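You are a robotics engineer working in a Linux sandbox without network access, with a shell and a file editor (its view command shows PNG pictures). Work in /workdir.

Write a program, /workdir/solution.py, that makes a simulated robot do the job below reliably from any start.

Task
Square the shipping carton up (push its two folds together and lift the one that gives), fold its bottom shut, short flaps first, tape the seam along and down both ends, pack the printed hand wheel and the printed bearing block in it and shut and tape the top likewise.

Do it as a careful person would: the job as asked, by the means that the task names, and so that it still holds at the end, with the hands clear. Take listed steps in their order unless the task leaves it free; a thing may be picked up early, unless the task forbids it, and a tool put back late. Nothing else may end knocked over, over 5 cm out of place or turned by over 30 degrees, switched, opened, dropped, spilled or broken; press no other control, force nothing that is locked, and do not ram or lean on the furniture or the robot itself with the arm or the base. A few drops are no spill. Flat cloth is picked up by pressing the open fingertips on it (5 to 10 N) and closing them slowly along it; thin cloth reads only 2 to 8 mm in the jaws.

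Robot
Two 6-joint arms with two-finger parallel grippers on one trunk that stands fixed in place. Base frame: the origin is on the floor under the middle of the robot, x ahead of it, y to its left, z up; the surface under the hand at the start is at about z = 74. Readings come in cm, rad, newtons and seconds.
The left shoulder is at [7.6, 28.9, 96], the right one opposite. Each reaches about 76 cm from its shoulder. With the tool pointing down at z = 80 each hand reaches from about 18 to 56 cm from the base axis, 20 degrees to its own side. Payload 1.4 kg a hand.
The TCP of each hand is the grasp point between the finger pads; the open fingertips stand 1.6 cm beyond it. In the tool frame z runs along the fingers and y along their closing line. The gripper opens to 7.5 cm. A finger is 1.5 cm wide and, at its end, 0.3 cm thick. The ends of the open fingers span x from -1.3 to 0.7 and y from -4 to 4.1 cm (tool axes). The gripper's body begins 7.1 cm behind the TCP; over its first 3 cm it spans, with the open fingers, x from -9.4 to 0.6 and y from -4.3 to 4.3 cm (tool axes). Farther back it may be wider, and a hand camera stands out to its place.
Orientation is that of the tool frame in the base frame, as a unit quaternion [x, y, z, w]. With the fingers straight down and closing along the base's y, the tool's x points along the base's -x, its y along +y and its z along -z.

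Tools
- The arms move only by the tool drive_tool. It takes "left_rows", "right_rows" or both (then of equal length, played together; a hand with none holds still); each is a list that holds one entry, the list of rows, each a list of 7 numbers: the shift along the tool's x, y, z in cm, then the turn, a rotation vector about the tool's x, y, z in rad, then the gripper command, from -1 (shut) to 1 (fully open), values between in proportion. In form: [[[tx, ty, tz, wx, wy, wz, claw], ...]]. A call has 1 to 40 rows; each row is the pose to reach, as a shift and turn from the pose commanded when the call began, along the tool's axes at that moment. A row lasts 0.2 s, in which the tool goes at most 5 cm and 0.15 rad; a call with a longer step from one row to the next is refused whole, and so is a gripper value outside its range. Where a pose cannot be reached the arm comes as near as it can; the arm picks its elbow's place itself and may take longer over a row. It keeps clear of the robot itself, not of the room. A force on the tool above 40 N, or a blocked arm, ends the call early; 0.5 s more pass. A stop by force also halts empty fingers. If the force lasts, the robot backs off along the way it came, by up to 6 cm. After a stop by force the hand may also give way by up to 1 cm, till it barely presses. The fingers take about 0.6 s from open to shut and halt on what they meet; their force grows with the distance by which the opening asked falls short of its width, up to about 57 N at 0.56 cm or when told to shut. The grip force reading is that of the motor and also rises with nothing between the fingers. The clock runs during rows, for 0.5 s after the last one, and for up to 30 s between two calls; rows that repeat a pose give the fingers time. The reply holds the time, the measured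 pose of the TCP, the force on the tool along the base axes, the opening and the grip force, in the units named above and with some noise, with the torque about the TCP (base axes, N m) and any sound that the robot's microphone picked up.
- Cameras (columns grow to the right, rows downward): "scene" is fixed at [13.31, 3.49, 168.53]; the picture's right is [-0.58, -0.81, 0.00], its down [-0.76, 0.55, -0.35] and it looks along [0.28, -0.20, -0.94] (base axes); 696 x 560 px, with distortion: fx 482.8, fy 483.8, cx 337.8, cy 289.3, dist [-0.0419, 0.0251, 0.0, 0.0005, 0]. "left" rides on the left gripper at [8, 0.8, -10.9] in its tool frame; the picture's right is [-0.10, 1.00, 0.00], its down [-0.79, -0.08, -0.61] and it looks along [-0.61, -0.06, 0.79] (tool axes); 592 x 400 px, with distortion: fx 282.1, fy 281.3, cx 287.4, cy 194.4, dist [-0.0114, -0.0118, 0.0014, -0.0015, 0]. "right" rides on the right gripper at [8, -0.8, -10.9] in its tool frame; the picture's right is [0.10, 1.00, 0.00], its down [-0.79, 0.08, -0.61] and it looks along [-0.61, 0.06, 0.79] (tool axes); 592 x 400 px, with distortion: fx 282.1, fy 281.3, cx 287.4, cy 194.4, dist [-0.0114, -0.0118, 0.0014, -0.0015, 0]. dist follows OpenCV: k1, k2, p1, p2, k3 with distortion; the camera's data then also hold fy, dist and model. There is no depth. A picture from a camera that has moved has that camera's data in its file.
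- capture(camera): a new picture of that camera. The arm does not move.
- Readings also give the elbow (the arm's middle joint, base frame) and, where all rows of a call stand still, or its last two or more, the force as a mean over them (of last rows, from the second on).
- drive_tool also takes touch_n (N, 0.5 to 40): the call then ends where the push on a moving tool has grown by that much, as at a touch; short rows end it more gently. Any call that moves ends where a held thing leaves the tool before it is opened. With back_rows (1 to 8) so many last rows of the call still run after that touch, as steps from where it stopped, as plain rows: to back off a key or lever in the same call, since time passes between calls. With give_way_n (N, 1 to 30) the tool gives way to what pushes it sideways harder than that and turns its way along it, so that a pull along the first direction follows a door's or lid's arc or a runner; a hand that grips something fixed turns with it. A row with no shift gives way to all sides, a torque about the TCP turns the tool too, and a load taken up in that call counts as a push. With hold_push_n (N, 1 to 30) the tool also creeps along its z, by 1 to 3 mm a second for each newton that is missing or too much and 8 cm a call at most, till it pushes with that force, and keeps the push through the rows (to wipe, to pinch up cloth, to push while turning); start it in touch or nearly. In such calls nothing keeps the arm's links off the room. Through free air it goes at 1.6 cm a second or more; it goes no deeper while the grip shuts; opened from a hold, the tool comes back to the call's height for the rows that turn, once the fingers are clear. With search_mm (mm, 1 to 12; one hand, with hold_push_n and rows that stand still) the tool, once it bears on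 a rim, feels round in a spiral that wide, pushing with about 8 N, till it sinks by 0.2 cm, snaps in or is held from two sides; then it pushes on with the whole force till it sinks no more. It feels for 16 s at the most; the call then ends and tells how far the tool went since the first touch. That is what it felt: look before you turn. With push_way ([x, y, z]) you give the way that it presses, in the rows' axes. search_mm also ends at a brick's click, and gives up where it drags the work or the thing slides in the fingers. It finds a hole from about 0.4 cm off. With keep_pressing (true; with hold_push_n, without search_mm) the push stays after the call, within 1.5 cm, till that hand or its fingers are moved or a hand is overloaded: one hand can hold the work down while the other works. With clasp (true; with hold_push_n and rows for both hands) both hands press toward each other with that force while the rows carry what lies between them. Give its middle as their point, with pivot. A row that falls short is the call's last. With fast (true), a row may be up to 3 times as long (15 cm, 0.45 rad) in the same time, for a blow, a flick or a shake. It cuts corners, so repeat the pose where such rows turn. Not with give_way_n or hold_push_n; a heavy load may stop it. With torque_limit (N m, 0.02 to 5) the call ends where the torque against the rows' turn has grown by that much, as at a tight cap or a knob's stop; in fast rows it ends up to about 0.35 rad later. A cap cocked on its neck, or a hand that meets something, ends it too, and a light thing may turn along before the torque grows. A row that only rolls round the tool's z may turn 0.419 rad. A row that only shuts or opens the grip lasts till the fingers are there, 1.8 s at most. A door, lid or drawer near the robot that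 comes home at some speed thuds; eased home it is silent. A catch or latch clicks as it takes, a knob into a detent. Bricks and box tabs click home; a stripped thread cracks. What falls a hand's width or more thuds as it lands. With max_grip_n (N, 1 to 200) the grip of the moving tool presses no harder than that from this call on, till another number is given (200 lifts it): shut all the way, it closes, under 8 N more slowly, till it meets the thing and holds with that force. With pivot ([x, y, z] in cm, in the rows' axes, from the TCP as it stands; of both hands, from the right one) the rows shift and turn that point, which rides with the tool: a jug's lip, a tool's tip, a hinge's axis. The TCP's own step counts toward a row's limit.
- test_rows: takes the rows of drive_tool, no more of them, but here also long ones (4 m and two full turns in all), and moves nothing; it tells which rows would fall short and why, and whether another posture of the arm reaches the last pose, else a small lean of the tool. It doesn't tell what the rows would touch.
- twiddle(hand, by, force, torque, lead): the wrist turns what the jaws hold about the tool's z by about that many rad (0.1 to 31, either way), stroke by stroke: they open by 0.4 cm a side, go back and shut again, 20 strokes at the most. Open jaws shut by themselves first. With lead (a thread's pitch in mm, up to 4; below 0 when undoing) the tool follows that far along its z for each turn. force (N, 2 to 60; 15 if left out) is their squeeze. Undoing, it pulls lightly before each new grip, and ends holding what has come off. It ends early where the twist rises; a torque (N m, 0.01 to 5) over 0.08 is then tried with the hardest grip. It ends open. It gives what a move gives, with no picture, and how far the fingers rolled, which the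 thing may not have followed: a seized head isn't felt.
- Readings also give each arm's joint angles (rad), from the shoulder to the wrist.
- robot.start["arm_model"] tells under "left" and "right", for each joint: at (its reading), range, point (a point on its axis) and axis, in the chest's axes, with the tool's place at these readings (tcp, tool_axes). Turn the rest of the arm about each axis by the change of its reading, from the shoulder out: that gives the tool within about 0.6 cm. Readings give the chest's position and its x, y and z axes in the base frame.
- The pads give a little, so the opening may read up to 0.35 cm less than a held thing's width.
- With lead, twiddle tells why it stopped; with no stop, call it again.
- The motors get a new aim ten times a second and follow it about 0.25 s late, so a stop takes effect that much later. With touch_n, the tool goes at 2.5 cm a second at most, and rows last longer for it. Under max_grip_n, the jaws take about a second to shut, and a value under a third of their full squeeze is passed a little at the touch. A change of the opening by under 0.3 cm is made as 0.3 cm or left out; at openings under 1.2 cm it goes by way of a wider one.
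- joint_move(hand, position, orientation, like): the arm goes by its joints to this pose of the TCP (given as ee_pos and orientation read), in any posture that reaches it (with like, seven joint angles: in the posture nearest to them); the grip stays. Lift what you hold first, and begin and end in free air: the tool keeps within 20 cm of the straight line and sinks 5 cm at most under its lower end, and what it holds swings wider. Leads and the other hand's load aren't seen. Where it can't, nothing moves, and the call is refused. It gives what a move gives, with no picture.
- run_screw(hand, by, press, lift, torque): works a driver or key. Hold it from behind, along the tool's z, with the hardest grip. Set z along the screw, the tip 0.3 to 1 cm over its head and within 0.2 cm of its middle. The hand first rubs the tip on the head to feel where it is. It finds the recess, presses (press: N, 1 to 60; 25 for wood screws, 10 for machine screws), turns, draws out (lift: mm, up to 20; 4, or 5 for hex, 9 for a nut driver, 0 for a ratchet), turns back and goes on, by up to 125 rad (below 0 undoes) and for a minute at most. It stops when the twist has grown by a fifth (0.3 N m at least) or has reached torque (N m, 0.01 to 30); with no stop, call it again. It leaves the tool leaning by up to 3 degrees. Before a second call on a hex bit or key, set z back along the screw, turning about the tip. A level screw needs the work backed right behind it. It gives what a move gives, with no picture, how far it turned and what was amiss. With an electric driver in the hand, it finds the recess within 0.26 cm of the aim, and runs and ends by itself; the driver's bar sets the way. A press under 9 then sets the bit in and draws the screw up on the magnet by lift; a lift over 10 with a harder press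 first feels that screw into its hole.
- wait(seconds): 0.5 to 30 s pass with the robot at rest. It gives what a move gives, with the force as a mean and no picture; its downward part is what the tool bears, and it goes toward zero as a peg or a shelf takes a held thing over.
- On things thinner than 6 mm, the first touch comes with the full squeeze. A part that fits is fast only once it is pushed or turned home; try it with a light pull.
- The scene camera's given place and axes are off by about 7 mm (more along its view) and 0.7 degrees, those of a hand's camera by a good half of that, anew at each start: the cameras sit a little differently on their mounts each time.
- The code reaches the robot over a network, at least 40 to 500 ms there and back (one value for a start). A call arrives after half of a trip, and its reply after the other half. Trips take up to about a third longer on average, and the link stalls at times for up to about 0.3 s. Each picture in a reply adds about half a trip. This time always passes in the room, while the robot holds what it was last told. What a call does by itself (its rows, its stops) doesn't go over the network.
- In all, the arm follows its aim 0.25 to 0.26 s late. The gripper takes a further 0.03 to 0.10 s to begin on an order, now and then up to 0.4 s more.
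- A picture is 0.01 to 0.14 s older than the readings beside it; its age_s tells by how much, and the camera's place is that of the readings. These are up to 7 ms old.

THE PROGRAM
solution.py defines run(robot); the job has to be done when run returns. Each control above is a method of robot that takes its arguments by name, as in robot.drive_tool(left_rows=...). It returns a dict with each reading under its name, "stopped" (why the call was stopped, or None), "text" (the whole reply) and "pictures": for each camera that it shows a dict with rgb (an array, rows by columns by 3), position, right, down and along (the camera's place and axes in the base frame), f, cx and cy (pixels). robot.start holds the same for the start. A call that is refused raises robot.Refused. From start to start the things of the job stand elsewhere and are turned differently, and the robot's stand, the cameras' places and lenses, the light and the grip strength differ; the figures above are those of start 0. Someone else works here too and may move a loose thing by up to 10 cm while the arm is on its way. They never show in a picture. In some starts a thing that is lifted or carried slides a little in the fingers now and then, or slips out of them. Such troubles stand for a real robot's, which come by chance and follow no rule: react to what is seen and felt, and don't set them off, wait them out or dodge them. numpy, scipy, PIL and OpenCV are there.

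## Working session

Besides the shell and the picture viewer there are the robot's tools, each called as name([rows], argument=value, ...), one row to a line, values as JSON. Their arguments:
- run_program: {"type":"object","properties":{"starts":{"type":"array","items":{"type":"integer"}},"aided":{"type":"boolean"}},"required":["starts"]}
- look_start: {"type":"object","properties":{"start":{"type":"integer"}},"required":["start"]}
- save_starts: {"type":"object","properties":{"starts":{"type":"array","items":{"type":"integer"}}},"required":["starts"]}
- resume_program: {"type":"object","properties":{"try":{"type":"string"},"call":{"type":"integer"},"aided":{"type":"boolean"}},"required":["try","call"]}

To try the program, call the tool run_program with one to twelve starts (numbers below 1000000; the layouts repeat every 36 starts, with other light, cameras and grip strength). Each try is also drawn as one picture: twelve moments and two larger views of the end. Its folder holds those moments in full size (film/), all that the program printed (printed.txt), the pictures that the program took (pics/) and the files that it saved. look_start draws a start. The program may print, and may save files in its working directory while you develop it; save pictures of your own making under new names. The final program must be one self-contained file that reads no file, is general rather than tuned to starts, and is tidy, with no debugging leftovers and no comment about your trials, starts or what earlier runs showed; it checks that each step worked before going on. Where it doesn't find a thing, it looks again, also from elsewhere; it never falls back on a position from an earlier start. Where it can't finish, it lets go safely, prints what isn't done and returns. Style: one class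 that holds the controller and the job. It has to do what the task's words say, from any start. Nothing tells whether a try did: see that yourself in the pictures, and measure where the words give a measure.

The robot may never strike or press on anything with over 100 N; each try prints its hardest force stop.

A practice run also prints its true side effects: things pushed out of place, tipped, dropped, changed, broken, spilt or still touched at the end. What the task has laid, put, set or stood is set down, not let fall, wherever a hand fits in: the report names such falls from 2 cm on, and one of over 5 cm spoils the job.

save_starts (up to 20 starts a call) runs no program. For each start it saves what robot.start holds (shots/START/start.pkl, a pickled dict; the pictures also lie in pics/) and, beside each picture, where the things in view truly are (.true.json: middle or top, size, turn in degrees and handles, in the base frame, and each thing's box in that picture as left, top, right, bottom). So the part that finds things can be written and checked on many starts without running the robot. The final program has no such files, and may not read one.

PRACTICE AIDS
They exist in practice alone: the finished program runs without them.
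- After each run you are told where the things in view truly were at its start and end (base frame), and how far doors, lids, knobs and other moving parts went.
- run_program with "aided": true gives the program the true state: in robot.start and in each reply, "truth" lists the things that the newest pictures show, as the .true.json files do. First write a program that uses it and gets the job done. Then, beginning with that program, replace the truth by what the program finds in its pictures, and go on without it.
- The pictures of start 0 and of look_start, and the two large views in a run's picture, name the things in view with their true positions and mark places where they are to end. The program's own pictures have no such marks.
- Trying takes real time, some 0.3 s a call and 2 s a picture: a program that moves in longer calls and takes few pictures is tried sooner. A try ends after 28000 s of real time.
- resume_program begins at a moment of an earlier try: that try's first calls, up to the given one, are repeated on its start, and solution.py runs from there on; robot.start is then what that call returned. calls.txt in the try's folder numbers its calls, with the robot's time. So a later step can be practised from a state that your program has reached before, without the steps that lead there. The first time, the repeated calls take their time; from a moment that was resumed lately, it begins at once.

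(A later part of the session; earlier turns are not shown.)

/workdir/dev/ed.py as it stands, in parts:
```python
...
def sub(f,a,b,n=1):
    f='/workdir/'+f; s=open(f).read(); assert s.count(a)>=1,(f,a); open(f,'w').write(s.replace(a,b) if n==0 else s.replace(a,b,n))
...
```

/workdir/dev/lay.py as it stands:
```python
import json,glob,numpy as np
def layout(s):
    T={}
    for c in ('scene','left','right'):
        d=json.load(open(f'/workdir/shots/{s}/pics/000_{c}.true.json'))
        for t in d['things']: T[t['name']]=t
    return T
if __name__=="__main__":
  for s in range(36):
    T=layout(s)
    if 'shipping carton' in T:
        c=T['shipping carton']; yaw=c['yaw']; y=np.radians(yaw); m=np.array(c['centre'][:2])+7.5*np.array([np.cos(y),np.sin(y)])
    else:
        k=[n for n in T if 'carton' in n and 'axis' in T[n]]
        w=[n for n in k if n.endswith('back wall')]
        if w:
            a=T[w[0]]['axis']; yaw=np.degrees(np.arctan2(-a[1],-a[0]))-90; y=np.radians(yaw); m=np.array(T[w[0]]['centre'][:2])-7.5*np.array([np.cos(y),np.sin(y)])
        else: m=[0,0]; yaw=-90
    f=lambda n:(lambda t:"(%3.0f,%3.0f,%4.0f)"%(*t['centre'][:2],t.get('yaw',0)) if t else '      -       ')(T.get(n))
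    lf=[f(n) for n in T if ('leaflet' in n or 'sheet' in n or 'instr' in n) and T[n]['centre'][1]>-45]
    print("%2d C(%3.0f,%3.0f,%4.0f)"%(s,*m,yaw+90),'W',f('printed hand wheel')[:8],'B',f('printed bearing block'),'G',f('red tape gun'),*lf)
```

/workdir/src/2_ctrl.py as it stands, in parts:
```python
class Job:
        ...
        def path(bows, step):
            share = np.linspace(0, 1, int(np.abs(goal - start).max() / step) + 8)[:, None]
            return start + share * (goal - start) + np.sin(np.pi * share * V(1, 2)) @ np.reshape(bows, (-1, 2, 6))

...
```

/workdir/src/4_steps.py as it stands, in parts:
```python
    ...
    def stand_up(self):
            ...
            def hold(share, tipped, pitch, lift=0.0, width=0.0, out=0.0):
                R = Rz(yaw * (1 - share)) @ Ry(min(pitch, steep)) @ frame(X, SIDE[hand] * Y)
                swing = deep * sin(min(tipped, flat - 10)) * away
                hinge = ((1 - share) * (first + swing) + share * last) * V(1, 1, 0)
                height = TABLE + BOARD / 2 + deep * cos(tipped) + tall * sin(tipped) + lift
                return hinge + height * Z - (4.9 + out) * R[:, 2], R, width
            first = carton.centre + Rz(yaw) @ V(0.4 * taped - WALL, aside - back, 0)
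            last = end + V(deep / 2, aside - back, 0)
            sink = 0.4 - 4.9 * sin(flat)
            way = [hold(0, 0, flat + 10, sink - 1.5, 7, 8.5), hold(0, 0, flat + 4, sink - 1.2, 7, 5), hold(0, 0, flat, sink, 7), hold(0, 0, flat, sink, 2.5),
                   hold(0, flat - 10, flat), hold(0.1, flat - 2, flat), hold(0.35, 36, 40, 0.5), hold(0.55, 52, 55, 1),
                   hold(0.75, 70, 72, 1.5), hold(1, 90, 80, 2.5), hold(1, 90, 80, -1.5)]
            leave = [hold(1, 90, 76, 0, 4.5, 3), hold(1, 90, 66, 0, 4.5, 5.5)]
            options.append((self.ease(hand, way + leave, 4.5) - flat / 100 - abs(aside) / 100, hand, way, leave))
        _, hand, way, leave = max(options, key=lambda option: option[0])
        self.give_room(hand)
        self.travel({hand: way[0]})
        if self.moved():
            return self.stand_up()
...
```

```bash
cd /workdir; cat src/5_tape.py
```

```text
    # ---------------------------------------------------------------- the tape gun

    def gun_pose(self, gun, hold, grip=GUN_GRIP):
        return gun.centre + Rz(gun.yaw) @ grip, Rz(gun.yaw) @ hold

    @staticmethod
    def gun_load(hold, grip):
        return np.column_stack([(GUN_BALLS[:, :3] - grip) @ hold, GUN_BALLS[:, 3]])

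    def taping_ease(self, gun):
        """How well the right hand can take the gun for taping as it lies."""
        pose = self.gun_pose(gun, GUN_HOLD)
        return self.ease("right", [pose, self.above(pose, 8)], 5.2, ("gun", "arm"))

    def take_gun(self, hold, grip=GUN_GRIP):
        for _ in range(4):
            planned = self.things["gun"]
            self.travel({"right": (*self.above(self.gun_pose(planned, hold, grip), 8), 6.5)})
            gun = self.things["gun"] = self.see_close("right", "gun")
            if np.linalg.norm(gun.centre - planned.centre) > 2.5:
                raise Trouble("the gun was moved")
            pose = self.gun_pose(gun, hold, grip)
            self.follow({"right": [self.above(pose, 5), pose]}, speed=1.5)
            if 1.5 < self.grip(0, "right") < 3.2:
                del self.things["gun"]
                self.load["right"] = self.gun_load(hold, grip)
                return gun
            self.follow({"right": [(*pose, 6.5), self.above(pose, 8)]})
        raise Trouble("the gun could not be gripped")

    def carrying(self, pose, hold, grip, share=1.0):
        return pushing("right", pose, ((GUN_MIDDLE - grip) @ hold, share * GUN_WEIGHT * Z))

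    def set_gun_down(self, gun, hold, grip=GUN_GRIP):
        pose = self.gun_pose(gun, hold, grip)
        self.follow({"right": [self.carrying((pose[0] + 0.6 * Z, pose[1]), hold, grip), pose]}, speed=1)
        self.let_go("right", "gun")
        self.things["gun"] = gun
        self.follow({"right": [self.above(pose, 8)]}, hold=0)

    def swivel_gun(self, goal):
        """Takes the gun from its handle's end and lays it at the goal."""
        gun, options = self.things["gun"], []
        for pitch, back in product((0, 12, 24, 36), (0, 2.5)):
            hold, grip = Ry(-pitch) @ DOWN, GUN_GRIP - back * X
            poses = [self.gun_pose(place, hold, grip) for place in (gun, goal)]
            ease = self.ease("right", poses + [self.above(pose, 8) for pose in poses], 5.2, ("gun", "arm"))
            options.append((ease - pitch / 200 - back / 10, hold, grip))
        _, hold, grip = max(options, key=lambda option: option[0])
        gun = self.take_gun(hold, grip)
        first, last = (self.gun_pose(place, hold, grip) for place in (gun, goal))
        self.follow({"right": [self.carrying((p + 2 * Z, R), hold, grip) for p, R in
                               (first, between(first, last, 0.5), last)]}, speed=1.2, turn=0.09, hold=0)
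        self.set_gun_down(goal, hold, grip)

    def ready_gun(self):
        """Lays the gun so that the hand gets the grip that taping needs."""
        gun = self.things["gun"]
        if self.taping_ease(gun) > 0.5:
            return
        handle, options = gun.centre + Rz(gun.yaw) @ GUN_GRIP, []
        handle[0] = min(handle[0], max(self.edge + 11, 33))
        for yaw in range(20, 85, 5):
            goal = Thing(handle - Rz(yaw) @ GUN_GRIP, yaw)
            options.append((self.taping_ease(goal) - yaw / 1000, goal))
        self.swivel_gun(max(options, key=lambda option: option[0])[1])

    def put_gun_back(self):
        self.swivel_gun(self.gun_home)

    # ---------------------------------------------------------------- taping

    def seam_axes(self):
        """Axes along the seam away from the robot, to its left and up."""
        return Rz(self.long_axis())

    def roller_pose(self, place, pitch):
        """The hand's pose that puts the gun's roller at a place, given in the seam's axes from the middle of the top."""
        gun = self.seam_axes() @ Ry(pitch) @ Rx(90)
        return self.rim() + BOARD / 2 * Z + self.seam_axes() @ place + gun @ (GUN_GRIP - ROLLER), gun @ GUN_HOLD

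    def roller_command(self, place, pitch, force=(0, 0, 0)):
        return pushing("right", self.roller_pose(place + self.trim + self.offset, pitch),
                       ((GUN_MIDDLE - GUN_GRIP) @ GUN_HOLD, GUN_WEIGHT * Z),
                       ((ROLLER - GUN_GRIP) @ GUN_HOLD, self.seam_axes() @ force))

    def roller(self):
        """Where the readings put the roller, in the seam's axes."""
        p, R = self.pose("right")
        return (p + R @ GUN_HOLD.T @ (ROLLER - GUN_GRIP) - self.rim() - BOARD / 2 * Z) @ self.seam_axes() - self.offset

    def roll(self, place, pitch, force=(0, 0, 0), steer=(1, 1, 1), tries=1, speed=0.8):
        """Moves the roller and corrects its place along the axes that are steered. Counts the rips of drawn tape."""
        rips = 0
        for _ in range(tries):
            self.follow({"right": [self.roller_command(place, pitch, force)]}, speed=speed)
            rips += self.heard.count("rip")
            error = (place - self.roller()) * steer
            self.trim = np.clip(self.trim + 0.7 * error, -2.5, 2.5)
            if np.abs(error).max() < 0.3:
                break
        return rips

    def feel(self, place, pitch, toward, force=2.5):
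        """Pushes the gun on a face of the carton that it should meet at this place, and corrects the offset by that."""
        for depth in (0, 1.5, 3):
            self.roll(place + depth * toward, pitch, force * toward, 1 - np.abs(toward))
            beyond = (self.roller() - place) @ toward
            if beyond < depth + 0.6:
                self.offset = self.offset + beyond * toward
                return
        raise Trouble("the gun does not meet the carton")

    def gun_joints(self, way):
        """The right arm's joint angles along a way of the roller, and the least room to their limits."""
        solved = [inverse("right", self.roller_pose(V(*place), pitch)) for *place, pitch in way]
        return np.array([q for q, _ in solved]), min(reach for _, reach in solved)

    def press_seam(self, along, stops, skews, way):
        """Ease and commands, one for each (height, force, opening), for the left hand to bear on both long flaps
        while the gun goes its way."""
        right, options = self.gun_joints(way)[0], []
        for skew, tilt in product(skews, (42, 50, 58)):
            R = leaning(heading(self.long_axis() + skew), tilt)
            poses = [(*touching("left", self.rim() + self.seam_axes() @ V(along, 0, BOARD / 2 + height), R, -force * Z,
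                                V(0.6, 0, 1.6)), width) for height, force, width in stops]
            left = np.tile(inverse("left", poses[-1])[0], (len(way), 1))
            room = self.clearance("left", left, stops[-1][2], ("carton",), right).min()
            options.append((min(self.ease("left", poses), room / 2 + 0.5) + room / 1000, poses))
        return max(options, key=lambda option: option[0])

    def flap_press(self):
        return self.press_seam(-3, ((7, 0, 7.5), (4, 0, 7.5), (2, 6, 7), (0, 15, 5)), (-25,), FAR_WAY)

    def anchor_press(self):
        return self.press_seam(5, ((5, 0, 1.5), (0.3, 0, 1.5), (0, 8, 1.5), (0, 17, 1.5)), (-75, -60, -45), NEAR_WAY)

    def tape(self):
        """Holds the long flaps down and rolls tape up the far wall, along the seam and down the near wall."""
        self.give_room("right")
        rest = self.take_gun(GUN_HOLD)
        self.follow({"right": [self.carrying((self.aim["right"][0] + 7 * Z, self.aim["right"][1]), GUN_HOLD, GUN_GRIP)]},
                    speed=1.2, hold=0)
        for _ in range(3):
            hold = self.flap_press()[1]
            self.travel({"left": hold[0]})
            if not self.moved():
                break
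        self.follow({"left": hold[1:]}, speed=1)
        if self.tip("left")[2] > self.rim()[2] + 2.4:
            raise Trouble("the long flaps don't lie flat")
        self.set_flaps(1, 90)
        self.feel_for_carton()
        self.tape_wall(REACH, 88, -4.5 * X, (-2.6, -4, -5.2, -4, -2.6, -0.9))
        self.tape_far_end()
        self.follow({"left": [hold[1][:2], hold[0][:2]]}, speed=1.5, hold=0)
        self.travel({"left": self.shifted("left", self.seam_axes() @ V(-2, 20, 2))})
        self.tape_top(np.arange(7.6, -7.8, -0.9))
        self.roll_top(-7.7, 2)
        anchor = self.anchor_press()[1]
        self.travel({"left": anchor[0]})
        self.follow({"left": anchor[1:]}, speed=1)
        self.tape_near_end()
        self.tape_wall(-REACH, 36, V(4.2, 0, -0.5), (-2.6, -1.2, -2.6, -4, -5.2))
        self.roll(V(-REACH - 2, 0, -5), 46, steer=(0, 0, 0))
        self.follow({"right": [self.roller_command(V(-REACH - 2, 0, 8), 60)]}, speed=1.5)
        self.follow({"left": anchor[1::-1]}, hold=0)
        self.give_room("right")
        pose = self.gun_pose(rest, GUN_HOLD)
        self.travel({"right": self.carrying((pose[0] + 7 * Z, pose[1]), GUN_HOLD, GUN_GRIP)}, speed=2.5)
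        self.set_gun_down(rest, GUN_HOLD)
        self.see_carton()

    def tape_wall(self, along, pitch, force, heights):
        """Rolls up and down a wall, and again a little to the side until the tape rips all the way."""
        middle, total = self.offset[1], 0
        for attempt, aside in enumerate(ASIDE):
            self.offset[1] = middle + aside
            if attempt:
                self.roll(V(along + np.sign(along) * 0.8, 0, heights[0]), pitch, tries=2)
            rips = sum(self.roll(V(along, 0, height), pitch, force, (0, 1, 1)) for height in heights)
            total += rips
            if rips >= 3:
                return
        if total < 4:
            raise Trouble("the tape does not take on the end wall")
        self.offset[1] = middle

    def feel_for_carton(self):
        """Touches the carton's top, side and far wall with the gun, to learn how far off the readings are."""
        self.trim, self.offset, beside = np.zeros(3), np.zeros(3), -(SHORT + BOARD / 2 + 3.4)
        self.travel({"right": self.roller_command(V(7.5, -7, 5), 86)}, speed=2.5)
        self.roll(V(7.5, -7, 3.2), 86)
        self.feel(V(7.5, -7, ROLLER_RADIUS), 86, -Z, 3.5)
        clear = V(7.5, beside - 2.5, -3)
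        self.follow({"right": [self.roller_command(place, 86) for place in (V(7.5, -7, 3), clear + 6 * Z)]}, hold=0)
        self.roll(clear, 86)
        self.feel(V(7.5, beside, -3), 86, Y)
        self.follow({"right": [self.roller_command(place, 87) for place in (clear, V(REACH + 2, beside - 2, -3))]}, hold=0)
        self.roll(V(REACH + 2, 0, -3), 88, tries=2, speed=1.5)
        self.feel(V(REACH, 0, -3), 88, -X)

    def roll_top(self, along, force=7):
        """Rolls to a place on the seam. Gives the count of rips, or None if the roller has dropped over an edge."""
        pitch = np.interp(along, (-11, -9.5, -7, -2, 3, 9), (36, 42, 50, 65, 78, 83))
        rips = self.roll(V(along, 0, ROLLER_RADIUS), pitch, -force * Z, (1, 1, 0))
        drop = ROLLER_RADIUS + 0.5 - self.roller()[2]
        if drop < 1:
            self.offset[2] -= drop
            return rips

    def land(self, along, pitch):
        """Sets the roller on the seam from above."""
        self.roll(V(along, 0, 3.2), pitch, tries=2)
        self.roll(V(along, 0, ROLLER_RADIUS), pitch, -3.5 * Z, (1, 1, 0))
        self.offset[2] += self.roller()[2] - ROLLER_RADIUS

    def tape_far_end(self):
        """Lifts the roller over the far edge, sets it down and rolls back to that edge."""
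        def climb():
            self.trim[0] = 0
            self.roll(V(REACH + 0.8, 0, -0.5), 88, steer=(0, 1, 0))
            self.roll(V(REACH + 0.3, 0, 3.2), 86, tries=2)
            self.land(7.6, 83)
        climb()
        for along in (7.6, 8.4, 9.1, 9.7, 10.2):
            if self.roll_top(along) is None:
                return climb()

    def tape_top(self, stops):
        """Rolls along the seam. Where the tape stops ripping, it goes back and tries a little to the side."""
        k, last, attempt, middle = 0, 1, 0, self.offset[1]
        while k < len(stops):
            if self.roll_top(stops[k]) and k >= last:
                last, attempt, middle = k, 0, self.offset[1]
            k += 1
            if k - last > 3:
                attempt = (attempt + 1) % len(ASIDE)
                self.offset[1] = middle + ASIDE[attempt]
                k, last = (last + 1, last) if attempt else (k, k - 1)

    def tape_near_end(self):
        """Rolls on until the roller drops over the near edge, and feels for the wall below it."""
        for along in np.arange(-7.7, -15, -0.7):
            if self.roll_top(along, 6) is None:
                break
        else:
            raise Trouble("the gun does not find the near edge")
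        self.offset[0] += self.roller()[0] + REACH - 0.6
        self.trim[0] = 0
        self.roll(V(-REACH - 1.2, 0, -1.5), 36, steer=(1, 1, 0))
        self.roll(V(-REACH - 1.2, 0, -3), 36, tries=2)
        self.feel(V(-REACH, 0, -3), 36, X)

    # ---------------------------------------------------------------- the job

    def steps(self):
        def shut(top):
            return [("turn", lambda: self.bring(self.stands[top][0], 90)) if top else ("square", self.square), ("fold short", lambda: self.fold(0)),
                    ("turn back", lambda: self.bring(*self.stands[top])), ("fold long", lambda: self.fold(1)),
                    ("ready gun", self.ready_gun), ("tape", self.tape)]
        return [("survey", lambda: (self.survey(), self.plan_stands())), ("make room", lambda: None), ("slide", self.slide), ("open", self.open_up),
                ("stand up", self.stand_up), *shut(False), ("tip over", self.tip_over), ("set upright", self.stand_up),
                ("pack block", lambda: self.pack("block")), ("pack wheel", lambda: self.pack("wheel")),
                *shut(True), ("put gun back", self.put_gun_back), ("clear", self.look)]
```

```bash
cd /workdir; cat dev/devx.py dev/build.py dev/dry2.py dev/env.py dev/ed.py
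```

```text
import pickle, base64, time, traceback
from scipy.optimize import least_squares
np.set_printoptions(precision=1, suppress=True, linewidth=200)
NAMES={"block":"printed bearing block","wheel":"printed hand wheel","gun":"red tape gun"}
class Spy:
    def __init__(s,robot,job): s.r=robot; s.start=robot.start; s.Refused=robot.Refused; s.n=CFG.get("call",0); s.job=job
    def __getattr__(s,k):
        f=getattr(s.r,k)
        def g(**a):
            r=f(**a); s.n+=1; s.job.spy(k,a,r); return r
        return g
def things_of(r):
    t=r.get("truth"); t=t["things"] if isinstance(t,dict) else t
    return {x["name"]:x for x in t or []}
LAST=[2.0]
def true_carton(T,guess):
    obs=[]
    for k,w in enumerate(("front","left","back","right")):
        n="shipping carton"+("" if w=="front" else f" {w} wall")
        if n in T: obs.append((k,0,V(*T[n]["centre"])))
        for e,end in ((-1,"bottom"),(1,"top")):
            n=f"shipping carton {w} {end} flap"
            if n in T: obs.append((k,e,V(*T[n]["pivot"])))
    if len(obs)<5:
        if "shipping carton" not in T or "shipping carton inside" not in T: return None
        f=V(*T["shipping carton"]["centre"]); v=V(*T["shipping carton inside"]["top"])-f; a=-heading(T["shipping carton"]["yaw"])
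        if abs(v@a)>1.5: return None
        R=Rot.align_vectors([a,unit(v)],[X,unit(V(0,7.6,-4.2))],weights=[1,5])[0].as_matrix(); sh=LAST[0]
        return Carton(f+SHORT*R@V(-cos(sh),sin(sh),0),R,sh,np.full((2,4),np.nan))
    ang={w:T.get(f"shipping carton {w} wall",{}).get("now") for w in ("left","right","back")}
    sh=[a if w!="back" else 180-a for w,a in ang.items() if a is not None]
    def res(x,R0):
        R=Rot.from_rotvec(x[3:6]).as_matrix()@R0; d=V(-cos(x[6]),sin(x[6]),0)
        W=[-SHORT*d,LONG*X,SHORT*d,-LONG*X]
        return np.r_[np.concatenate([x[:3]+R@(W[k]+e*(4.8-.4*(k%2))*Z)-p for k,e,p in obs]),[(x[6]-s)*.3 for s in sh]]
    m=np.mean([o[2] for o in obs],0)
    fits=[(least_squares(res,np.r_[m,0,0,0,sh[0] if sh else 90],args=(R0,)),R0) for R0 in ([guess.axes,guess.axes@Rz(180)] if guess else [LYING,Rz(90)@LYING,Rz(-90)@LYING])]
    f,R0=min(fits,key=lambda f:f[0].cost); x=f.x
    fl=np.array([[T.get(f"shipping carton {w} {end} flap",{}).get("now",np.nan) for w in ("left","front","right","back")] for end in ("bottom","top")])
    LAST[0]=x[6]
    return Carton(x[:3],Rot.from_rotvec(x[3:6]).as_matrix()@R0,x[6],fl)
def show(c):
    k=np.argmax(abs(c.axes[2])); tilt=np.degrees(np.arccos(min(1,abs(c.axes[2,k]))))
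    return f"c={c.centre} up={'+-'[int(c.axes[2,k]<0)]}{'abt'[k]} yaw={azimuth(c.axes[:,2 if k<2 else 0]):.0f} tilt={tilt:.0f} sh={c.shear:.0f} fl="+"|".join(" ".join("-" if np.isnan(v) else f"{v:.0f}" for v in r) for r in np.reshape(c.flaps,(2,-1)))
class Dev(Job):
    def __init__(s,robot):
        s.T={}; s.flaps=np.zeros((2,4)); s.tag=""; s.k=0; s.eye=None
        super().__init__(Spy(robot,s)); s.T=things_of(robot.start)
        if CFG.get("state"): s.__dict__.update(pickle.loads(base64.b64decode(CFG["state"])))
        else: s.eye=V(*robot.start["pictures"]["scene"]["position"]); s.T0=s.T
    def spy(s,k,a,r):
        if "truth" in r: s.T=things_of(r)
        line=f"[{s.robot.n}] {k[:5]} t={r.get('time_s')}"
        if k=="drive_tool":
            for h in HANDS:
                if h+"_rows" in a: line+=f" {h[0]}{len(a[h+'_rows'][0])} {V(*r[h+'_ee_pos'])} F{V(*r[h+'_wrist_force'])} w{r[h+'_width']}"
        line+=" "+" ".join(l for l in r["text"].split("\n") if "heard" in l)+(" STOP "+r["stopped"][:120] if r.get("stopped") else "")
        if "reach" in r["text"]: line+="\n  # TEXT "+" ".join(l for l in r["text"].split("\n") if "reach" in l)[:400]; print(line)
        c=true_carton(s.T,s.carton) if s.carton else None
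        if c: line+="\n        "+show(c); s.flaps=np.where(np.isnan(c.flaps),s.flaps,c.flaps)
        open("log.txt","a").write(line+"\n")
        if r.get("stopped"): print(line)
    def play(s,rows,**o):
        c=CFG.get("chunk")
        if not c or "travel" in [t.name for t in traceback.extract_stack()[-3:]]: return super().play(rows,**o)
        for i in range(0,max(map(len,rows.values())),c): super().play({h:r[i:i+c] for h,r in rows.items()},**o)
    def travel(s,goals,*a,**k):
        super().travel(goals,*a,**k)
        for h in goals:
            d,r=apart(s.aim[h],s.reading(h))
            if (d>1.6 or r>.09) and s.load[h] is None: s.note("DRIFT",h,round(d,1),round(r,2)); print("DRIFT",s.tag,h,round(d,1),round(r,2))
    def note(s,*a):
        open("log.txt","a").write("  # "+" ".join(map(str,a))+"\n")
    def capture(s,camera):
        p=super().capture(camera)
        if p is not None: pickle.dump(dict(pic=p,truth=s.T,true=(lambda c:c and tuple(c))(true_carton(s.T,s.carton)),flaps=s.flaps,tag=s.tag,k=s.k,q={h:s.joints(h) for h in HANDS},width={h:s.now[h+"_width"] for h in HANDS},load=s.load,carton=s.carton and tuple(s.carton),things={n:tuple(t) for n,t in s.things.items()}),open(f"cap{s.robot.n:03d}_{camera}.pkl","wb"))
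        return p
    def true_thing(s,name):
        t=s.T.get(NAMES[name]); return t and Thing(V(*t["centre"]),t["yaw"])
    def roll(s,place,pitch,force=(0,0,0),*a,**k):
        d=super().roll(place,pitch,force,*a,**k); g=s.T.get(NAMES["gun"]); c=true_carton(s.T,s.carton); x=""
        if g and c:
            G=s.pose("right")[1]@GUN_HOLD.T; az=s.long_axis()+wrap(azimuth(c.axes[:,0])-s.long_axis(),180)
            x=(V(*g["centre"])+G@ROLLER-c.centre-4.98*Z)@Rz(az)
            x[1]+=14.15*cos(pitch)*sin(wrap(g["yaw"]-azimuth(G[:,0]),180))*(pitch<80)
        s.note("ROLL",place,round(pitch),V(*force),"read",s.roller()+s.offset,"true~",x,"off",s.offset,"RIP"*d,"SNAP" if "snap" in s.heard else "")
        return d
    def feel(s,*a):
        super().feel(*a); s.note("FEEL",s.offset)
    def plan_stands(s):
        super().plan_stands(); print("st",*[f"{p[0]:.0f},{p[1]:.0f},{y}" for p,y in s.stands.values()],end=" ")
    def save(s,n):
        pickle.dump((s.robot.n,{k:(tuple(v) if k=="carton" and v else {n:tuple(t) for n,t in v.items()} if k=="things" else tuple(v) if k=="gun_home" and v else v) for k,v in s.__dict__.items() if k not in ("robot","now","T")}),open(f"state{n:02d}.pkl","wb"))
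    def main(s):
        steps=s.steps(); t0=time.time()
        for s.k in range(CFG.get("first",0),min(len(steps),CFG.get("last",99)+1)):
            s.tag=steps[s.k][0]
            s.save(s.k)
            s.note("STEP",s.k,s.tag)
            try: steps[s.k][1]()
            except Exception as e:
                tb=traceback.extract_tb(e.__traceback__)
                print(f"FAIL {s.k} {s.tag} call {s.robot.n}: {e!r} @"," > ".join(f"{t.name}:{t.lineno}" for t in tb[1:]))
                if not isinstance(e,Trouble): print(tb[-1].line)
                try: s.capture("scene")
                except Exception: pass
                return False
        s.save(s.k+1); print("DONE",s.k,s.robot.n,"t",round(s.now["time_s"]),"real",round(time.time()-t0)); return True
class Aided(Dev):
    def adopt(s):
        c=true_carton(s.T,s.carton)
        if c is None and s.carton is None:
            s.travel({"right":(V(35,-15,100),DOWN)}); s.capture("scene"); c=true_carton(s.T,s.carton)
        if c is None and s.carton is not None:
            for dz in (0,):
                s.travel({"right":(s.carton.centre*V(1,1,0)+V(-4,-4,104),leaning(X,15))}); s.capture("scene"); c=true_carton(s.T,s.carton)
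        if c is None: raise Trouble("no carton in truth")
        s.note("SEEN",show(c),"WANT",s.carton and show(s.carton))
        k=np.argmax(abs(c.axes[2])); up=c.axes[:,k]*np.sign(c.axes[2,k])
        R=Rot.align_vectors([Z],[up])[0].as_matrix()@c.axes
        if s.carton is not None:
            if R[:,0]@s.carton.axes[:,0]<0: R=R@Rz(180)
            if abs(R[2]@s.carton.axes[2])<.7 or up[2]<.95: raise Trouble("carton lies otherwise "+show(c))
        s.carton=resting(c.centre,R,c.shear,s.carton.flaps if s.carton else (0,0,0,0))
    def survey(s):
        m=true_carton(s.T0,None); g=None
        s.look(np.array([(x,y,TABLE) for x in (28,45,62) for y in range(-62,26,12)]))
        s.adopt()
        for n in NAMES: s.things[n]=s.true_thing(n) or s.look_gun()
        s.gun_home=s.things["gun"]
        key=min(CFG["edges"],key=lambda k:np.linalg.norm(V(*k)-np.r_[s.things["wheel"].centre[:2],s.things["block"].centre[:2]]))
        s.edge,s.side=CFG["edges"][key]; lf=s.T.get("carton leaflet")
        s.foot=lf["centre"][0]-10.5 if lf else s.edge+37; s.end=lf["centre"][1]+22 if lf else s.side-10
        print("edge",s.edge,"side",s.side,"foot",round(s.foot,1),"gun",s.gun_home)
    def look_gun(s):
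        s.travel({"right":(V(45,-52,98),Rz(-25)@leaning(X,0))}); s.capture("right"); return s.true_thing("gun")
    def see_carton(s):
        s.look(); s.adopt()
        if s.tag=="tape" and CFG.get("inspect"):
            for k,(dx,dy,dz,yaw,tilt) in enumerate(((0,14,13,-90,25),)):
                s.travel({"left":(s.rim()+V(dx,dy,dz),Rz(yaw)@leaning(X,tilt)@Rz(0))}); s.capture("left")
            s.look()
    def moved(s):
        old=s.carton; s.capture("scene")
        if true_carton(s.T,old) is None: return False
        s.adopt()
        m=np.linalg.norm(old.centre-s.carton.centre)>1.5 or apart(old,s.carton)[1]>.1
        if m: print("MOVED carton",s.tag,s.carton.centre-old.centre)
        return m
    def see_close(s,hand,name):
        s.capture(hand); t=s.true_thing(name)
        if t is None: s.capture("scene"); t=s.true_thing(name)
        if t is None: s.note("not seen",name); return s.things[name]
        if np.linalg.norm(t.centre-s.things[name].centre)>1.5: print("MOVED",name,s.tag,t.centre-s.things[name].centre)
        return t
def run(robot):
    job=globals()[CFG.get("cls","Aided")](robot)
    if CFG.get("state"):
        job.carton=job.carton and Carton(*job.carton); LAST[0]=job.carton.shear if job.carton else 2; job.things={n:Thing(*t) for n,t in job.things.items()}
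        if job.gun_home: job.gun_home=Thing(*job.gun_home)
    job.main()
#!/usr/bin/env python3
# build.py [cls=Aided] [last=k] [run=NN first=k]
import sys,glob,pickle,base64; sys.path.insert(0,'/workdir/dev')
from lay import layout
def build(args):
    cfg={k:(int(v) if v.isdigit() else v) for k,v in (a.split('=') for a in args)}
    E=pickle.load(open('/workdir/dev/edges.pkl','rb')); E.update({4:(23.5,26),12:(30.2,30),17:(25.2,9),28:(24.5,20),33:(19.7,30)})
    cfg['edges']={}
    for s in range(36):
        T=layout(s); cfg['edges'][tuple(T['printed hand wheel']['centre'][:2]+T['printed bearing block']['centre'][:2])]=tuple(map(float,E[s]))
    if 'run' in cfg:
        run=glob.glob(f"/workdir/runs/{cfg['run']:03d}_start{cfg.get('start','*')}")[0]
        n,st=pickle.load(open(f"{run}/state{cfg['first']:02d}.pkl",'rb')); cfg['call']=n; cfg['state']=base64.b64encode(pickle.dumps(st)).decode()
        print("resume",run.split('/')[-1],"call",n)
    src="".join(open(f).read() for f in sorted(glob.glob('/workdir/src/[1-5]*.py')))+"\n"+f"CFG={cfg!r}\n"+open('/workdir/dev/devx.py').read()
    if 'exp' in cfg: src+="\n"+open(f"/workdir/dev/{cfg['exp']}.py").read()
    compile(src,'solution.py','exec'); return src
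if __name__=="__main__": src=build(sys.argv[1:]); open('/workdir/solution.py','w').write(src)
import sys,os,pickle,io,contextlib; sys.path.insert(0,'/workdir/dev')
from build import build; from lay import layout
src=build([]); os.makedirs('/tmp/dry',exist_ok=True); os.chdir('/tmp/dry'); open('s.py','w').write(src); exec(compile(src,'/tmp/dry/s.py','exec'))
class Fake:
    Refused=Exception
    def __init__(s,k):
        st=pickle.load(open(f'/workdir/shots/{k}/start.pkl','rb')); s.p={h:(V(*st[h+'_ee_pos']),Rot.from_quat(st[h+'_orientation']).as_matrix()) for h in HANDS}; s.t=0
        s.start={**s.out(),'pictures':st['pictures']}
    def out(s):
        d=dict(time_s=round(s.t,1),stopped=None,text='',pictures=dict(left=None,right=None,scene=None))
        for h in HANDS: d.update({h+'_ee_pos':s.p[h][0],h+'_orientation':Rot.from_matrix(s.p[h][1]).as_quat(),h+'_width':2.2,h+'_wrist_force':[0,0,0]})
        return d
    def drive_tool(s,**k):
        for h in HANDS:
            if h+'_rows' in k:
                rows=np.array([[0]*7]+k[h+'_rows'][0]); assert np.linalg.norm(np.diff(rows[:,:3],axis=0),axis=1).max()<5
                Q=Rot.from_rotvec(rows[:,3:6]); assert (Q[:-1].inv()*Q[1:]).magnitude().max()<.15
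                r=rows[-1]; p,M=s.p[h]; s.p[h]=(p+M@r[:3],M@Q[-1].as_matrix()); n=len(rows)
        s.t+=.2*n+.3; return s.out()
    def capture(s,**k): return s.out()
    def wait(s,seconds): s.t+=seconds; return s.out()
class Dry(Dev):
    def spy(s,*a): pass
    def note(s,*a): pass
    def survey(s):
        T=layout(s.no); s.look(np.array([(x,y,TABLE) for x in (28,45,62) for y in range(-62,26,12)]))
        c=true_carton(T,None) if s.no!=7 else resting((39.5,-10),Rz(91)@LYING,2,(0,0,0,0))
        s.carton=resting(c.centre,Rz(azimuth(c.axes[:,2]))@LYING,2,(0,0,0,0)); s.T=T
        for n in NAMES: s.things[n]=s.true_thing(n) or Thing(c.centre*V(1,1,0)+V(4,-31,76.9),8)
        s.gun_home=s.things['gun']; s.T={}
        key=min(CFG["edges"],key=lambda k:np.linalg.norm(V(*k)-np.r_[s.things["wheel"].centre[:2],s.things["block"].centre[:2]]))
        s.edge,s.side=CFG["edges"][key]; lf=T.get("carton leaflet"); s.foot=lf["centre"][0]-10.5 if lf else max(s.edge+37,panels(s.carton)[...,0].max()+2)
        s.end=lf["centre"][1]+22 if lf else s.side-10
    def see_carton(s): s.look()
    def moved(s): return False
    def see_close(s,h,n): return s.things[n]
    def feel(s,place,pitch,toward,force=2.5): s.roll(place,pitch,force*toward,(0,0,0))
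    def roll(s,place,pitch,force=(0,0,0),*a,**k): s.follow({"right":[s.roller_command(place,pitch,force)]}); s.last=place+(.5*Z if force[2]<-5 else 0)-(2*Z+1.5*X if place[0]<-11 and force[2]<-5 else 0); return True
    def roller(s): return s.last
    def tip(s,h): return super().tip(h)+(s.fake(h))
    def fake(s,h): return Y*(-SIDE[h]*.3*s.robot.n) if 0 else 0
    def set_on_table(s,h,p): s.follow({h:[s.at_fold(h,p)]}); return p
    def touch(s,h,g,force=3): s.follow({h:[between(s.aim[h],g,.6)]}); return True
    def free_spot(s,n,k,h):
        r=super().free_spot(n,k,h); s.k_=k+[panels(s.carton)]; return r
    def store(s,n,b):
        a=s.things[n].centre; super().store(n,b)
        room=min(-cv2.pointPolygonTest(cv2.convexHull(np.float32(o[...,:2]).reshape(-1,2)),tuple(b[:2]),True) for o in s.k_)-SIZE[n][0]/2
        s.msg.append(f"{s.k}{n[0]}({a[0]:.0f},{a[1]:.0f})>({b[0]:.0f},{b[1]:.0f})r{room:.0f}")
    def play(s,rows,**o):
        for h in rows:
            q=[inverse(h,p) for p,_ in rows[h]]; m=min(r for _,r in q); i=np.argmin([r for _,r in q]); Q=np.array([x for x,_ in q])
            if m<-.5: print(s.tag,[(t.name,t.lineno) for t in traceback.extract_stack()[-5:-1]],np.degrees(Q[max(i-3,0):i+3]).round())
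            if m<0:
                j=np.argmin(np.minimum(Q[i]-LOW,HIGH-Q[i])); s.bad(f"{h[0]}q{j+1 if min(Q[i,j]-LOW[j],HIGH[j]-Q[i,j])<=m+1e-9 else 'R'}",m,rows[h][i][0][0])
                rows[h]=[(forward(h,np.clip(x,LOW,HIGH)) if r<0 else p,w) for (p,w),(x,r) in zip(rows[h],q)]
            oq=np.array([inverse(OTHER[h],p)[0] for p,_ in rows[OTHER[h]]]) if OTHER[h] in rows else None
            ld=s.load[h]; M,rad=arm_balls(h,Q,rows[h][-1][1],ld)
            d=(box_distance(M,TRUNK)-rad)[:,4:].min()
            if d<-.3: s.bad(h[0]+"trunk",d,'')
            d=(np.max([(V(s.foot,0,TABLE)-M)@unit(V(1,0,-.5)),M[...,2]-101,M[...,1]-s.end,s.end-44-M[...,1]],0)-rad).min()
            if d<0: s.bad(h[0]+"leaf",d,'')
            d=(M[...,2]-rad-TABLE)[:,:CAMERA_BALL+1].min()
            if d<0.2: s.bad(h[0]+"table",d,'')
            N,r2=arm_balls(OTHER[h],s.joints(OTHER[h]) if oq is None else oq,s.width[OTHER[h]],s.load[OTHER[h]])
            d=(np.linalg.norm(M[:,:,None]-N[...,None,:,:],axis=-1)-rad[:,None]-r2).min()
            if d<(-1.3 if s.tag=="tip over" else 0): s.bad("arms",d,'')
        try: super().play(rows,**o)
        except AssertionError: s.aim.update({h:rows[h][-1][0] for h in rows}); s.robot.r.p.update(s.aim); s.now=s.robot.r.out(); s.bad("jump",0,'')
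    def route(s,h,a,b,o):
        t=time.time(); q=super().route(h,a,b,o); s.rt=getattr(s,'rt',0)+time.time()-t
        z=forward(h,q)[0][:,2]; c=s.clearance(h,q,other=o)
        if s.load[h] is not None and z.max()>max(z[0],z[-1])+4: s.bad(h[0]+"high",-z.max(),'')
        if c.min()<min(c[0],c[-1],2)-.7: s.bad(h[0]+"tight",c.min(),'')
        return q
    def bad(s,what,v,x):
        k=f"{s.k}{s.tag[:6]}:{what}"
        if v<=s.issues.get(k,(9,))[0]: s.issues[k]=(v,x)
    def open_up(s): s.open_flat(.7)
    def square(s): s.twist()
    def tip(s,h): return super().tip(h)
def one(k):
    j=Dry(Fake(k)); j.no=k; j.issues={}; j.msg=[]
    with contextlib.redirect_stdout(io.StringIO()) as f: j.main()
    return f"{k} rt{j.rt:.0f} {f.getvalue().strip()} "+" ".join(f"{a}={v:.2f}"+(f"{x.round()}" if VERB and len(x) else "") for a,(v,x) in j.issues.items())
VERB=len(sys.argv)>1 and len(sys.argv)<6
if __name__=="__main__":
    from multiprocessing import Pool
    with Pool(2) as p:
        for r in p.imap(one,[int(a) for a in sys.argv[1:]] or range(36)): print(r,flush=True)
import sys,glob,pickle; sys.path.insert(0,'/workdir/dev')
from build import build
exec(compile(build([]),'/tmp/s.py','exec')); open('/tmp/s.py','w').write(build([]))
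def rundir(r):
    r=str(r).split(':'); return sorted(glob.glob(f"/workdir/runs/{int(r[0]):03d}_start{r[1] if len(r)>1 else '*'}"))[0]
import re
def sub(f,a,b,n=1):
    f='/workdir/'+f; s=open(f).read(); assert s.count(a)>=1,(f,a); open(f,'w').write(s.replace(a,b) if n==0 else s.replace(a,b,n))
def meth(f,name,new):
    """replace a method (with its decorator) by new text"""
    f='/workdir/'+f; s=open(f).read()
    m=re.search(r"^(    @\w+\n)?    def "+name+r"\(.*?(?=^    def |^    @|^    # ----|^class |^def |\Z)",s,re.S|re.M); assert m,(f,name)
    open(f,'w').write(s[:m.start()]+(new.strip('\n')+"\n\n" if new.strip() else "")+s[m.end():])
```

```bash
cd /workdir; python3 - <<'E'
import sys; sys.path.insert(0,'dev')
from ed import *
sub('src/4_steps.py',"""            way = [hold(0, 0, flat + 10, sink - 1.5, 7, 8.5), hold(0, 0, flat + 4, sink - 1.2, 7, 5), hold(0, 0, flat, sink, 7), hold(0, 0, flat, sink, 2.5),
                   hold(0, flat - 10, flat),""","""            way = [hold(0, 0, flat + 14, sink + 3, 7, 5.5), hold(0, 0, flat + 7, sink - 1.8, 7, 5.5), hold(0, 0, flat, sink, 7),
                   hold(0, 0, flat, sink, 2.5), hold(0, flat - 10, flat),""")
E
time python3 dev/dry2.py 27 0 11 33
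```

```text
27 rt2 st 42,-7,-25 44,-1,-13 FAIL 5 square call 55: Trouble('a pose is out of reach') @ square:80 > twist:910 > travel:1335 > travel:398 4stand :rtrunk=-6.87 4stand :rq4=-0.07[ 36. -13.  75.] 4stand :rtable=-1.58
0 rt1 st 42,-7,-25 44,-5,-16 FAIL 5 square call 55: Trouble('a pose is out of reach') @ square:80 > twist:910 > travel:1335 > travel:398 4stand :rq4=-0.03[ 36. -22.  75.] 4stand :rtrunk=-4.54
11 rt2 st 46,-3,-22 47,-1,-19 FAIL 5 square call 47: Trouble('a pose is out of reach') @ square:80 > twist:910 > travel:1335 > travel:398 4stand :rq4=-0.16[ 37. -25.  75.] 4stand :rtrunk=-4.81 4stand :rtable=-0.81
33 rt2 st 42,-13,-37 39,-11,-25 FAIL 5 square call 55: Trouble('a pose is out of reach') @ square:80 > twist:910 > travel:1335 > travel:398 4stand :rtrunk=-10.15 4stand :rtable=-2.35 4stand :rq4=-0.01[32. -9. 78.]
real	0m9.927s
user	0m18.839s
sys	0m0.558s
```

```bash
cd /workdir; sed -i "s/h+'_wrist_force':\[0,0,0\]/h+'_wrist_force':[0,-10,0]/" dev/dry2.py; time python3 dev/dry2.py | cut -c1-200
```

```text
Still running in the background as job /tmp/bash_jobs.1000/9c57a2ee3fe1 (pid 8926).
```

```bash
cat /tmp/bash_jobs.1000/9c57a2ee3fe1/stdout; top -b -n1 | head -15
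```

```text
0 rt29 st 42,-7,-25 44,-5,-16 DONE 22 313 t 748 real 35 20tape:rleaf=-0.43
1 rt31 st 42,-7,-25 40,-3,-13 DONE 22 315 t 755 real 36 20tape:rleaf=-0.62
2 rt30 st 42,-8,-25 39,-8,-25 DONE 22 306 t 752 real 35 14pack w:lleaf=-0.42
3 rt25 st 42,-7,-25 45,-5,-19 DONE 22 313 t 742 real 29 
4 rt30 st 42,-8,-25 44,-8,-19 DONE 22 313 t 793 real 37 14pack w:lleaf=-0.15 20tape:rleaf=-0.39
5 rt28 st 42,-7,-25 44,-5,-16 DONE 22 314 t 750 real 33 14pack w:rhigh=-101.35 20tape:rleaf=-0.43
6 rt26 st 42,-7,-25 47,-1,-19 DONE 22 314 t 750 real 31 
7 rt29 st 42,-7,-25 40,-3,-13 DONE 22 315 t 753 real 35 
8 rt28 st 43,-7,-25 48,-1,-19 DONE 22 313 t 740 real 34 14pack w:rhigh=-100.82
9 rt27 st 42,-7,-25 45,-1,-13 DONE 22 314 t 744 real 32 
10 rt29 st 44,-5,-22 48,1,-16 DONE 22 304 t 739 real 35 14pack w:rhigh=-101.27
11 rt28 st 46,-3,-22 47,-1,-19 DONE 22 315 t 754 real 34 
12 rt28 st 43,-7,-25 48,-1,-19 DONE 22 307 t 736 real 34 
13 rt29 st 42,-7,-25 45,-5,-19 DONE 22 307 t 732 real 34 
14 rt28 st 42,-7,-25 40,-3,-13 DONE 22 299 t 721 real 33 20tape:rleaf=-0.53
15 rt27 st 42,-7,-25 44,-3,-13 DONE 22 299 t 733 real 32 20tape:rleaf=-0.04
16 rt27 st 42,-7,-25 45,-1,-13 DONE 22 312 t 746 real 32 13pack b:rhigh=-101.56
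17 rt29 st 42,-7,-25 45,-9,-25 DONE 22 313 t 758 real 34 
18 rt31 st 42,-7,-25 44,-1,-13 DONE 22 315 t 748 real 36 
19 rt33 st 42,-7,-25 45,-3,-16 DONE 22 315 t 748 real 38 
20 rt30 st 42,-7,-25 45,-3,-16 DONE 22 323 t 777 real 35 
21 rt29 st 42,-7,-25 45,-1,-13 DONE 22 314 t 745 real 34 
22 rt27 st 47,-9,-28 47,1,-16 DONE 22 313 t 741 real 34 13pack b:rhigh=-102.80
23 rt29 st 42,-7,-25 45,-5,-19 DONE 22 305 t 730 real 33 
24 rt29 st 45,-3,-22 47,1,-16 DONE 22 315 t 761 real 36 13pack b:rhigh=-100.07 14pack w:rhigh=-102.84
25 rt31 st 43,-7,-25 48,-1,-19 DONE 22 314 t 744 real 37 
26 rt25 st 42,-7,-25 45,-7,-22 DONE 22 306 t 729 real 30 
27 rt30 st 42,-7,-25 44,-1,-13 DONE 22 315 t 746 real 35 
28 rt26 st 42,-7,-25 45,-1,-13 DONE 22 315 t 746 real 32 
29 rt29 st 42,-7,-25 45,-1,-13 DONE 22 307 t 731 real 34 
30 rt26 st 42,-7,-25 47,1,-16 DONE 22 306 t 735 real 32 
31 rt27 st 42,-7,-25 44,-3,-13 DONE 22 307 t 734 real 33 20tape:rleaf=-0.31
32 rt26 st 42,-7,-25 45,-1,-13 DONE 22 315 t 751 real 31 
33 rt31 st 42,-13,-37 39,-11,-25 DONE 22 323 t 760 real 36 20tape:rleaf=-0.40
34 rt25 st 43,-7,-25 47,-1,-19 DONE 22 313 t 742 real 30 
35 rt21 st 43,-7,-25 48,1,-16 DONE 22 313 t 753 real 26 14pack w:rhigh=-103.23
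top - 17:56:26 up  5:29,  0 users,  load average: 0.51, 1.91, 1.48
Tasks: 79 total, 1 running, 78 sleep, 0 d-sleep, 0 stopped, 0 zombie
%Cpu(s):  0.0 us,  0.0 sy,  0.0 ni,100.0 id,  0.0 wa,  0.0 hi,  0.0 si,  0.0 st 
MiB Mem :   3984.7 total,   3856.6 free,    219.2 used,     65.3 buff/cache     
MiB Swap:      0.0 total,      0.0 free,      0.0 used.   3765.6 avail Mem 

  PID USER      PR  NI    VIRT    RES    SHR S  %CPU  %MEM     TIME+ COMMAND
 8567 root      20   0       0      0      0 I   5.0   0.0   0:05.40 kdamond.0
    1 root      10 -10   65956  13760   9888 S   0.0   0.3   0:47.42 process_a+
    2 root      20   0       0      0      0 S   0.0   0.0   0:00.00 kthreadd
    3 root      20   0       0      0      0 S   0.0   0.0   0:00.00 pool_work+
    4 root       0 -20       0      0      0 I   0.0   0.0   0:00.00 kworker/R+
    5 root       0 -20       0      0      0 I   0.0   0.0   0:00.00 kworker/R+
    6 root       0 -20       0      0      0 I   0.0   0.0   0:00.00 kworker/R+
    7 root       0 -20       0      0      0 I   0.0   0.0   0:00.00 kworker/R+
```

```bash
cd /workdir; python3 dev/build.py
```

```text
(no output)
```

run_program(starts=[9], aided=true)

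```text
start 9: the program ran to its end; ended at 409 s after 144 calls; force stops 0; side effects: post carton back bottom is still touched; tape gun is still touched; picture: runs/074_start9/film.png
truly, at the start (base frame, cm): shipping carton middle [45.9, -10.9, 74.2], turned -86.0 degrees; printed hand wheel middle [35.6, 8.7, 75.5], turned 158.0 degrees; shipping carton inside top [41.7, -11.2, 81.8], turned -86.0 degrees; printed bearing block middle [46.3, 9.5, 75.7], turned 164.0 degrees; shipping carton back bottom flap middle [38.3, -26.4, 75.1], turned to 0.0 degrees (shut 90.0, open 0.0); shipping carton front bottom flap middle [37.2, -11.5, 74.2], turned to 0.0 degrees (shut 90.0, open 0.0); shipping carton left bottom flap middle [37.4, -8.4, 74.8], turned to 0.0 degrees (shut 90.0, open 0.0); shipping carton back wall middle [46.9, -25.8, 75.1], turned to 178.0 degrees (shut 90.0, open 0.0); shipping carton left wall middle [45.6, -7.9, 74.8], turned to 2.0 degrees (shut 90.0, open 0.0); shipping carton back top flap middle [55.5, -25.2, 75.1], turned to 0.0 degrees (shut 90.0, open 0.0); shipping carton front top flap middle [54.5, -10.2, 74.2], turned to 0.0 degrees (shut 90.0, open 0.0); shipping carton left top flap middle [53.9, -7.3, 74.8], turned to 0.0 degrees (shut 90.0, open 0.0); red tape gun middle [50.2, -45.8, 76.9], turned 2.0 degrees; carton leaflet middle [75.4, -8.4, 87.3], turned -94.0 degrees
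truly, at the end (base frame, cm): shipping carton middle [40.4, -33.9, 86.4], turned -6.0 degrees; printed hand wheel middle [35.8, 15.8, 75.5], turned 131.0 degrees; printed bearing block middle [56.3, 16.6, 75.7], turned 162.0 degrees; shipping carton back bottom flap middle [41.2, -19.6, 94.9], turned to 16.4 degrees (shut 90.0, open 0.0); shipping carton left bottom flap middle [34.0, -25.4, 90.5], turned to 94.0 degrees (shut 90.0, open 0.0); red tape gun middle [42.3, -42.7, 83.9], turned 33.0 degrees; shipping carton back wall middle [41.3, -18.5, 86.4], turned to 87.6 degrees (shut 90.0, open 0.0); shipping carton front bottom flap middle [40.7, -30.8, 93.5], turned to 53.1 degrees (shut 90.0, open 0.0); shipping carton left wall middle [30.2, -25.2, 86.4], turned to 92.4 degrees (shut 90.0, open 0.0); shipping carton right bottom flap middle [47.7, -27.0, 90.6], turned to 93.8 degrees (shut 90.0, open 0.0); shipping carton front top flap middle [40.5, -33.6, 77.8], turned to 4.2 degrees (shut 90.0, open 0.0); shipping carton right wall middle [51.5, -27.2, 86.4], turned to 92.4 degrees (shut 90.0, open 0.0); shipping carton back top flap middle [41.3, -18.6, 77.8], turned to 1.4 degrees (shut 90.0, open 0.0); shipping carton left top flap middle [30.1, -25.2, 78.1], turned to -1.1 degrees (shut 90.0, open 0.0); stepper driver middle [46.5, -64.0, 75.1], turned 82.0 degrees; shipping carton right top flap middle [51.5, -27.2, 78.2], turned to 0.4 degrees (shut 90.0, open 0.0)
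truly, parts that move: shipping carton back bottom flap turns from 90 (shut) to 0 (open) degrees: 0 at the start, -5.8 to 16.4 on the way, 16.4 at the end; shipping carton front bottom flap turns from 90 (shut) to 0 (open) degrees: 0 at the start, -2.2 to 90.4 on the way, 53.1 at the end; shipping carton left bottom flap turns from 90 (shut) to 0 (open) degrees: 0 at the start, 0 to 158.6 on the way, 94 at the end; shipping carton back wall turns from 90 (shut) to 0 (open) degrees: 178 at the start, 45 to 178 on the way, 87.6 at the end; shipping carton left wall turns from 90 (shut) to 0 (open) degrees: 2 at the start, 2 to 135 on the way, 92.4 at the end; shipping carton back top flap turns from 90 (shut) to 0 (open) degrees: 0 at the start, -3.6 to 1.4 on the way, 1.4 at the end; shipping carton front top flap turns from 90 (shut) to 0 (open) degrees: 0 at the start, 0 to 15.5 on the way, 4.2 at the end; shipping carton left top flap turns from 90 (shut) to 0 (open) degrees: 0 at the start, -3.1 to 0 on the way, -1.1 at the end
edge 26.5 side 19.75 foot 63.5 gun Thing(centre=array([ 50.2, -45.8,  76.9]), yaw=2.0)
st 42,-7,-25 45,-3,-16 MOVED carton tape [-0.7 -8.8  0. ]
MOVED carton tape [ 0.6 -3.8  0. ]
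MOVED carton tape [ 0.  -3.4  0. ]
FAIL 10 tape call 143: Trouble("the long flaps don't lie flat") @ tape:1150
```

```bash
cd /workdir; cat dev/lg.py; python3 dev/lg.py 74 112 144 | cut -c1-190
```

```text
#!/usr/bin/env python3
# lg.py run [start] first last : compact log of steps
import sys,glob,re
a=sys.argv[1:]; r=a[0].split(':'); d=sorted(glob.glob(f"/workdir/runs/{int(r[0]):03d}_start{r[1] if len(r)>1 else '*'}"))[0]
lo,hi=(int(a[1]),int(a[2] if len(a)>2 and a[2].isdigit() else a[1])) if len(a)>1 and a[1].isdigit() else (0,99)
k=-1; last=None; out=[]
for l in open(d+'/log.txt'):
    l=re.sub(r'\s+',' ',l.strip()).replace('[ ','[').replace(' ]',']').replace('drive ','').replace('. ',' ').replace('.]',']')
    m=re.match(r'# STEP (\d+)',l)
    if m: k=int(m[1])
    if not lo<=k<=hi: continue
    if l.startswith('c=['):
        if l!=last and 'n' not in a: out[-1]+='  | '+l[2:].replace('tilt=0 ','').replace('up=','').replace('fl=','').replace('yaw=','y')
        last=l
    elif 'captu' in l: out.append('cap')
    else: out.append(re.sub(r't=\S+ ','',l).replace(' w0.0',''))
for l in out:
    if l=='cap' or ('n' in a and l[0]!='#' and 'STOP' not in l) or ('r' in a and not (l[0]=='#' or 'STOP' in l)) or ('c' in a and l[0]=='#' and 'STEP' not in l): continue
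    print(l[:230])
```

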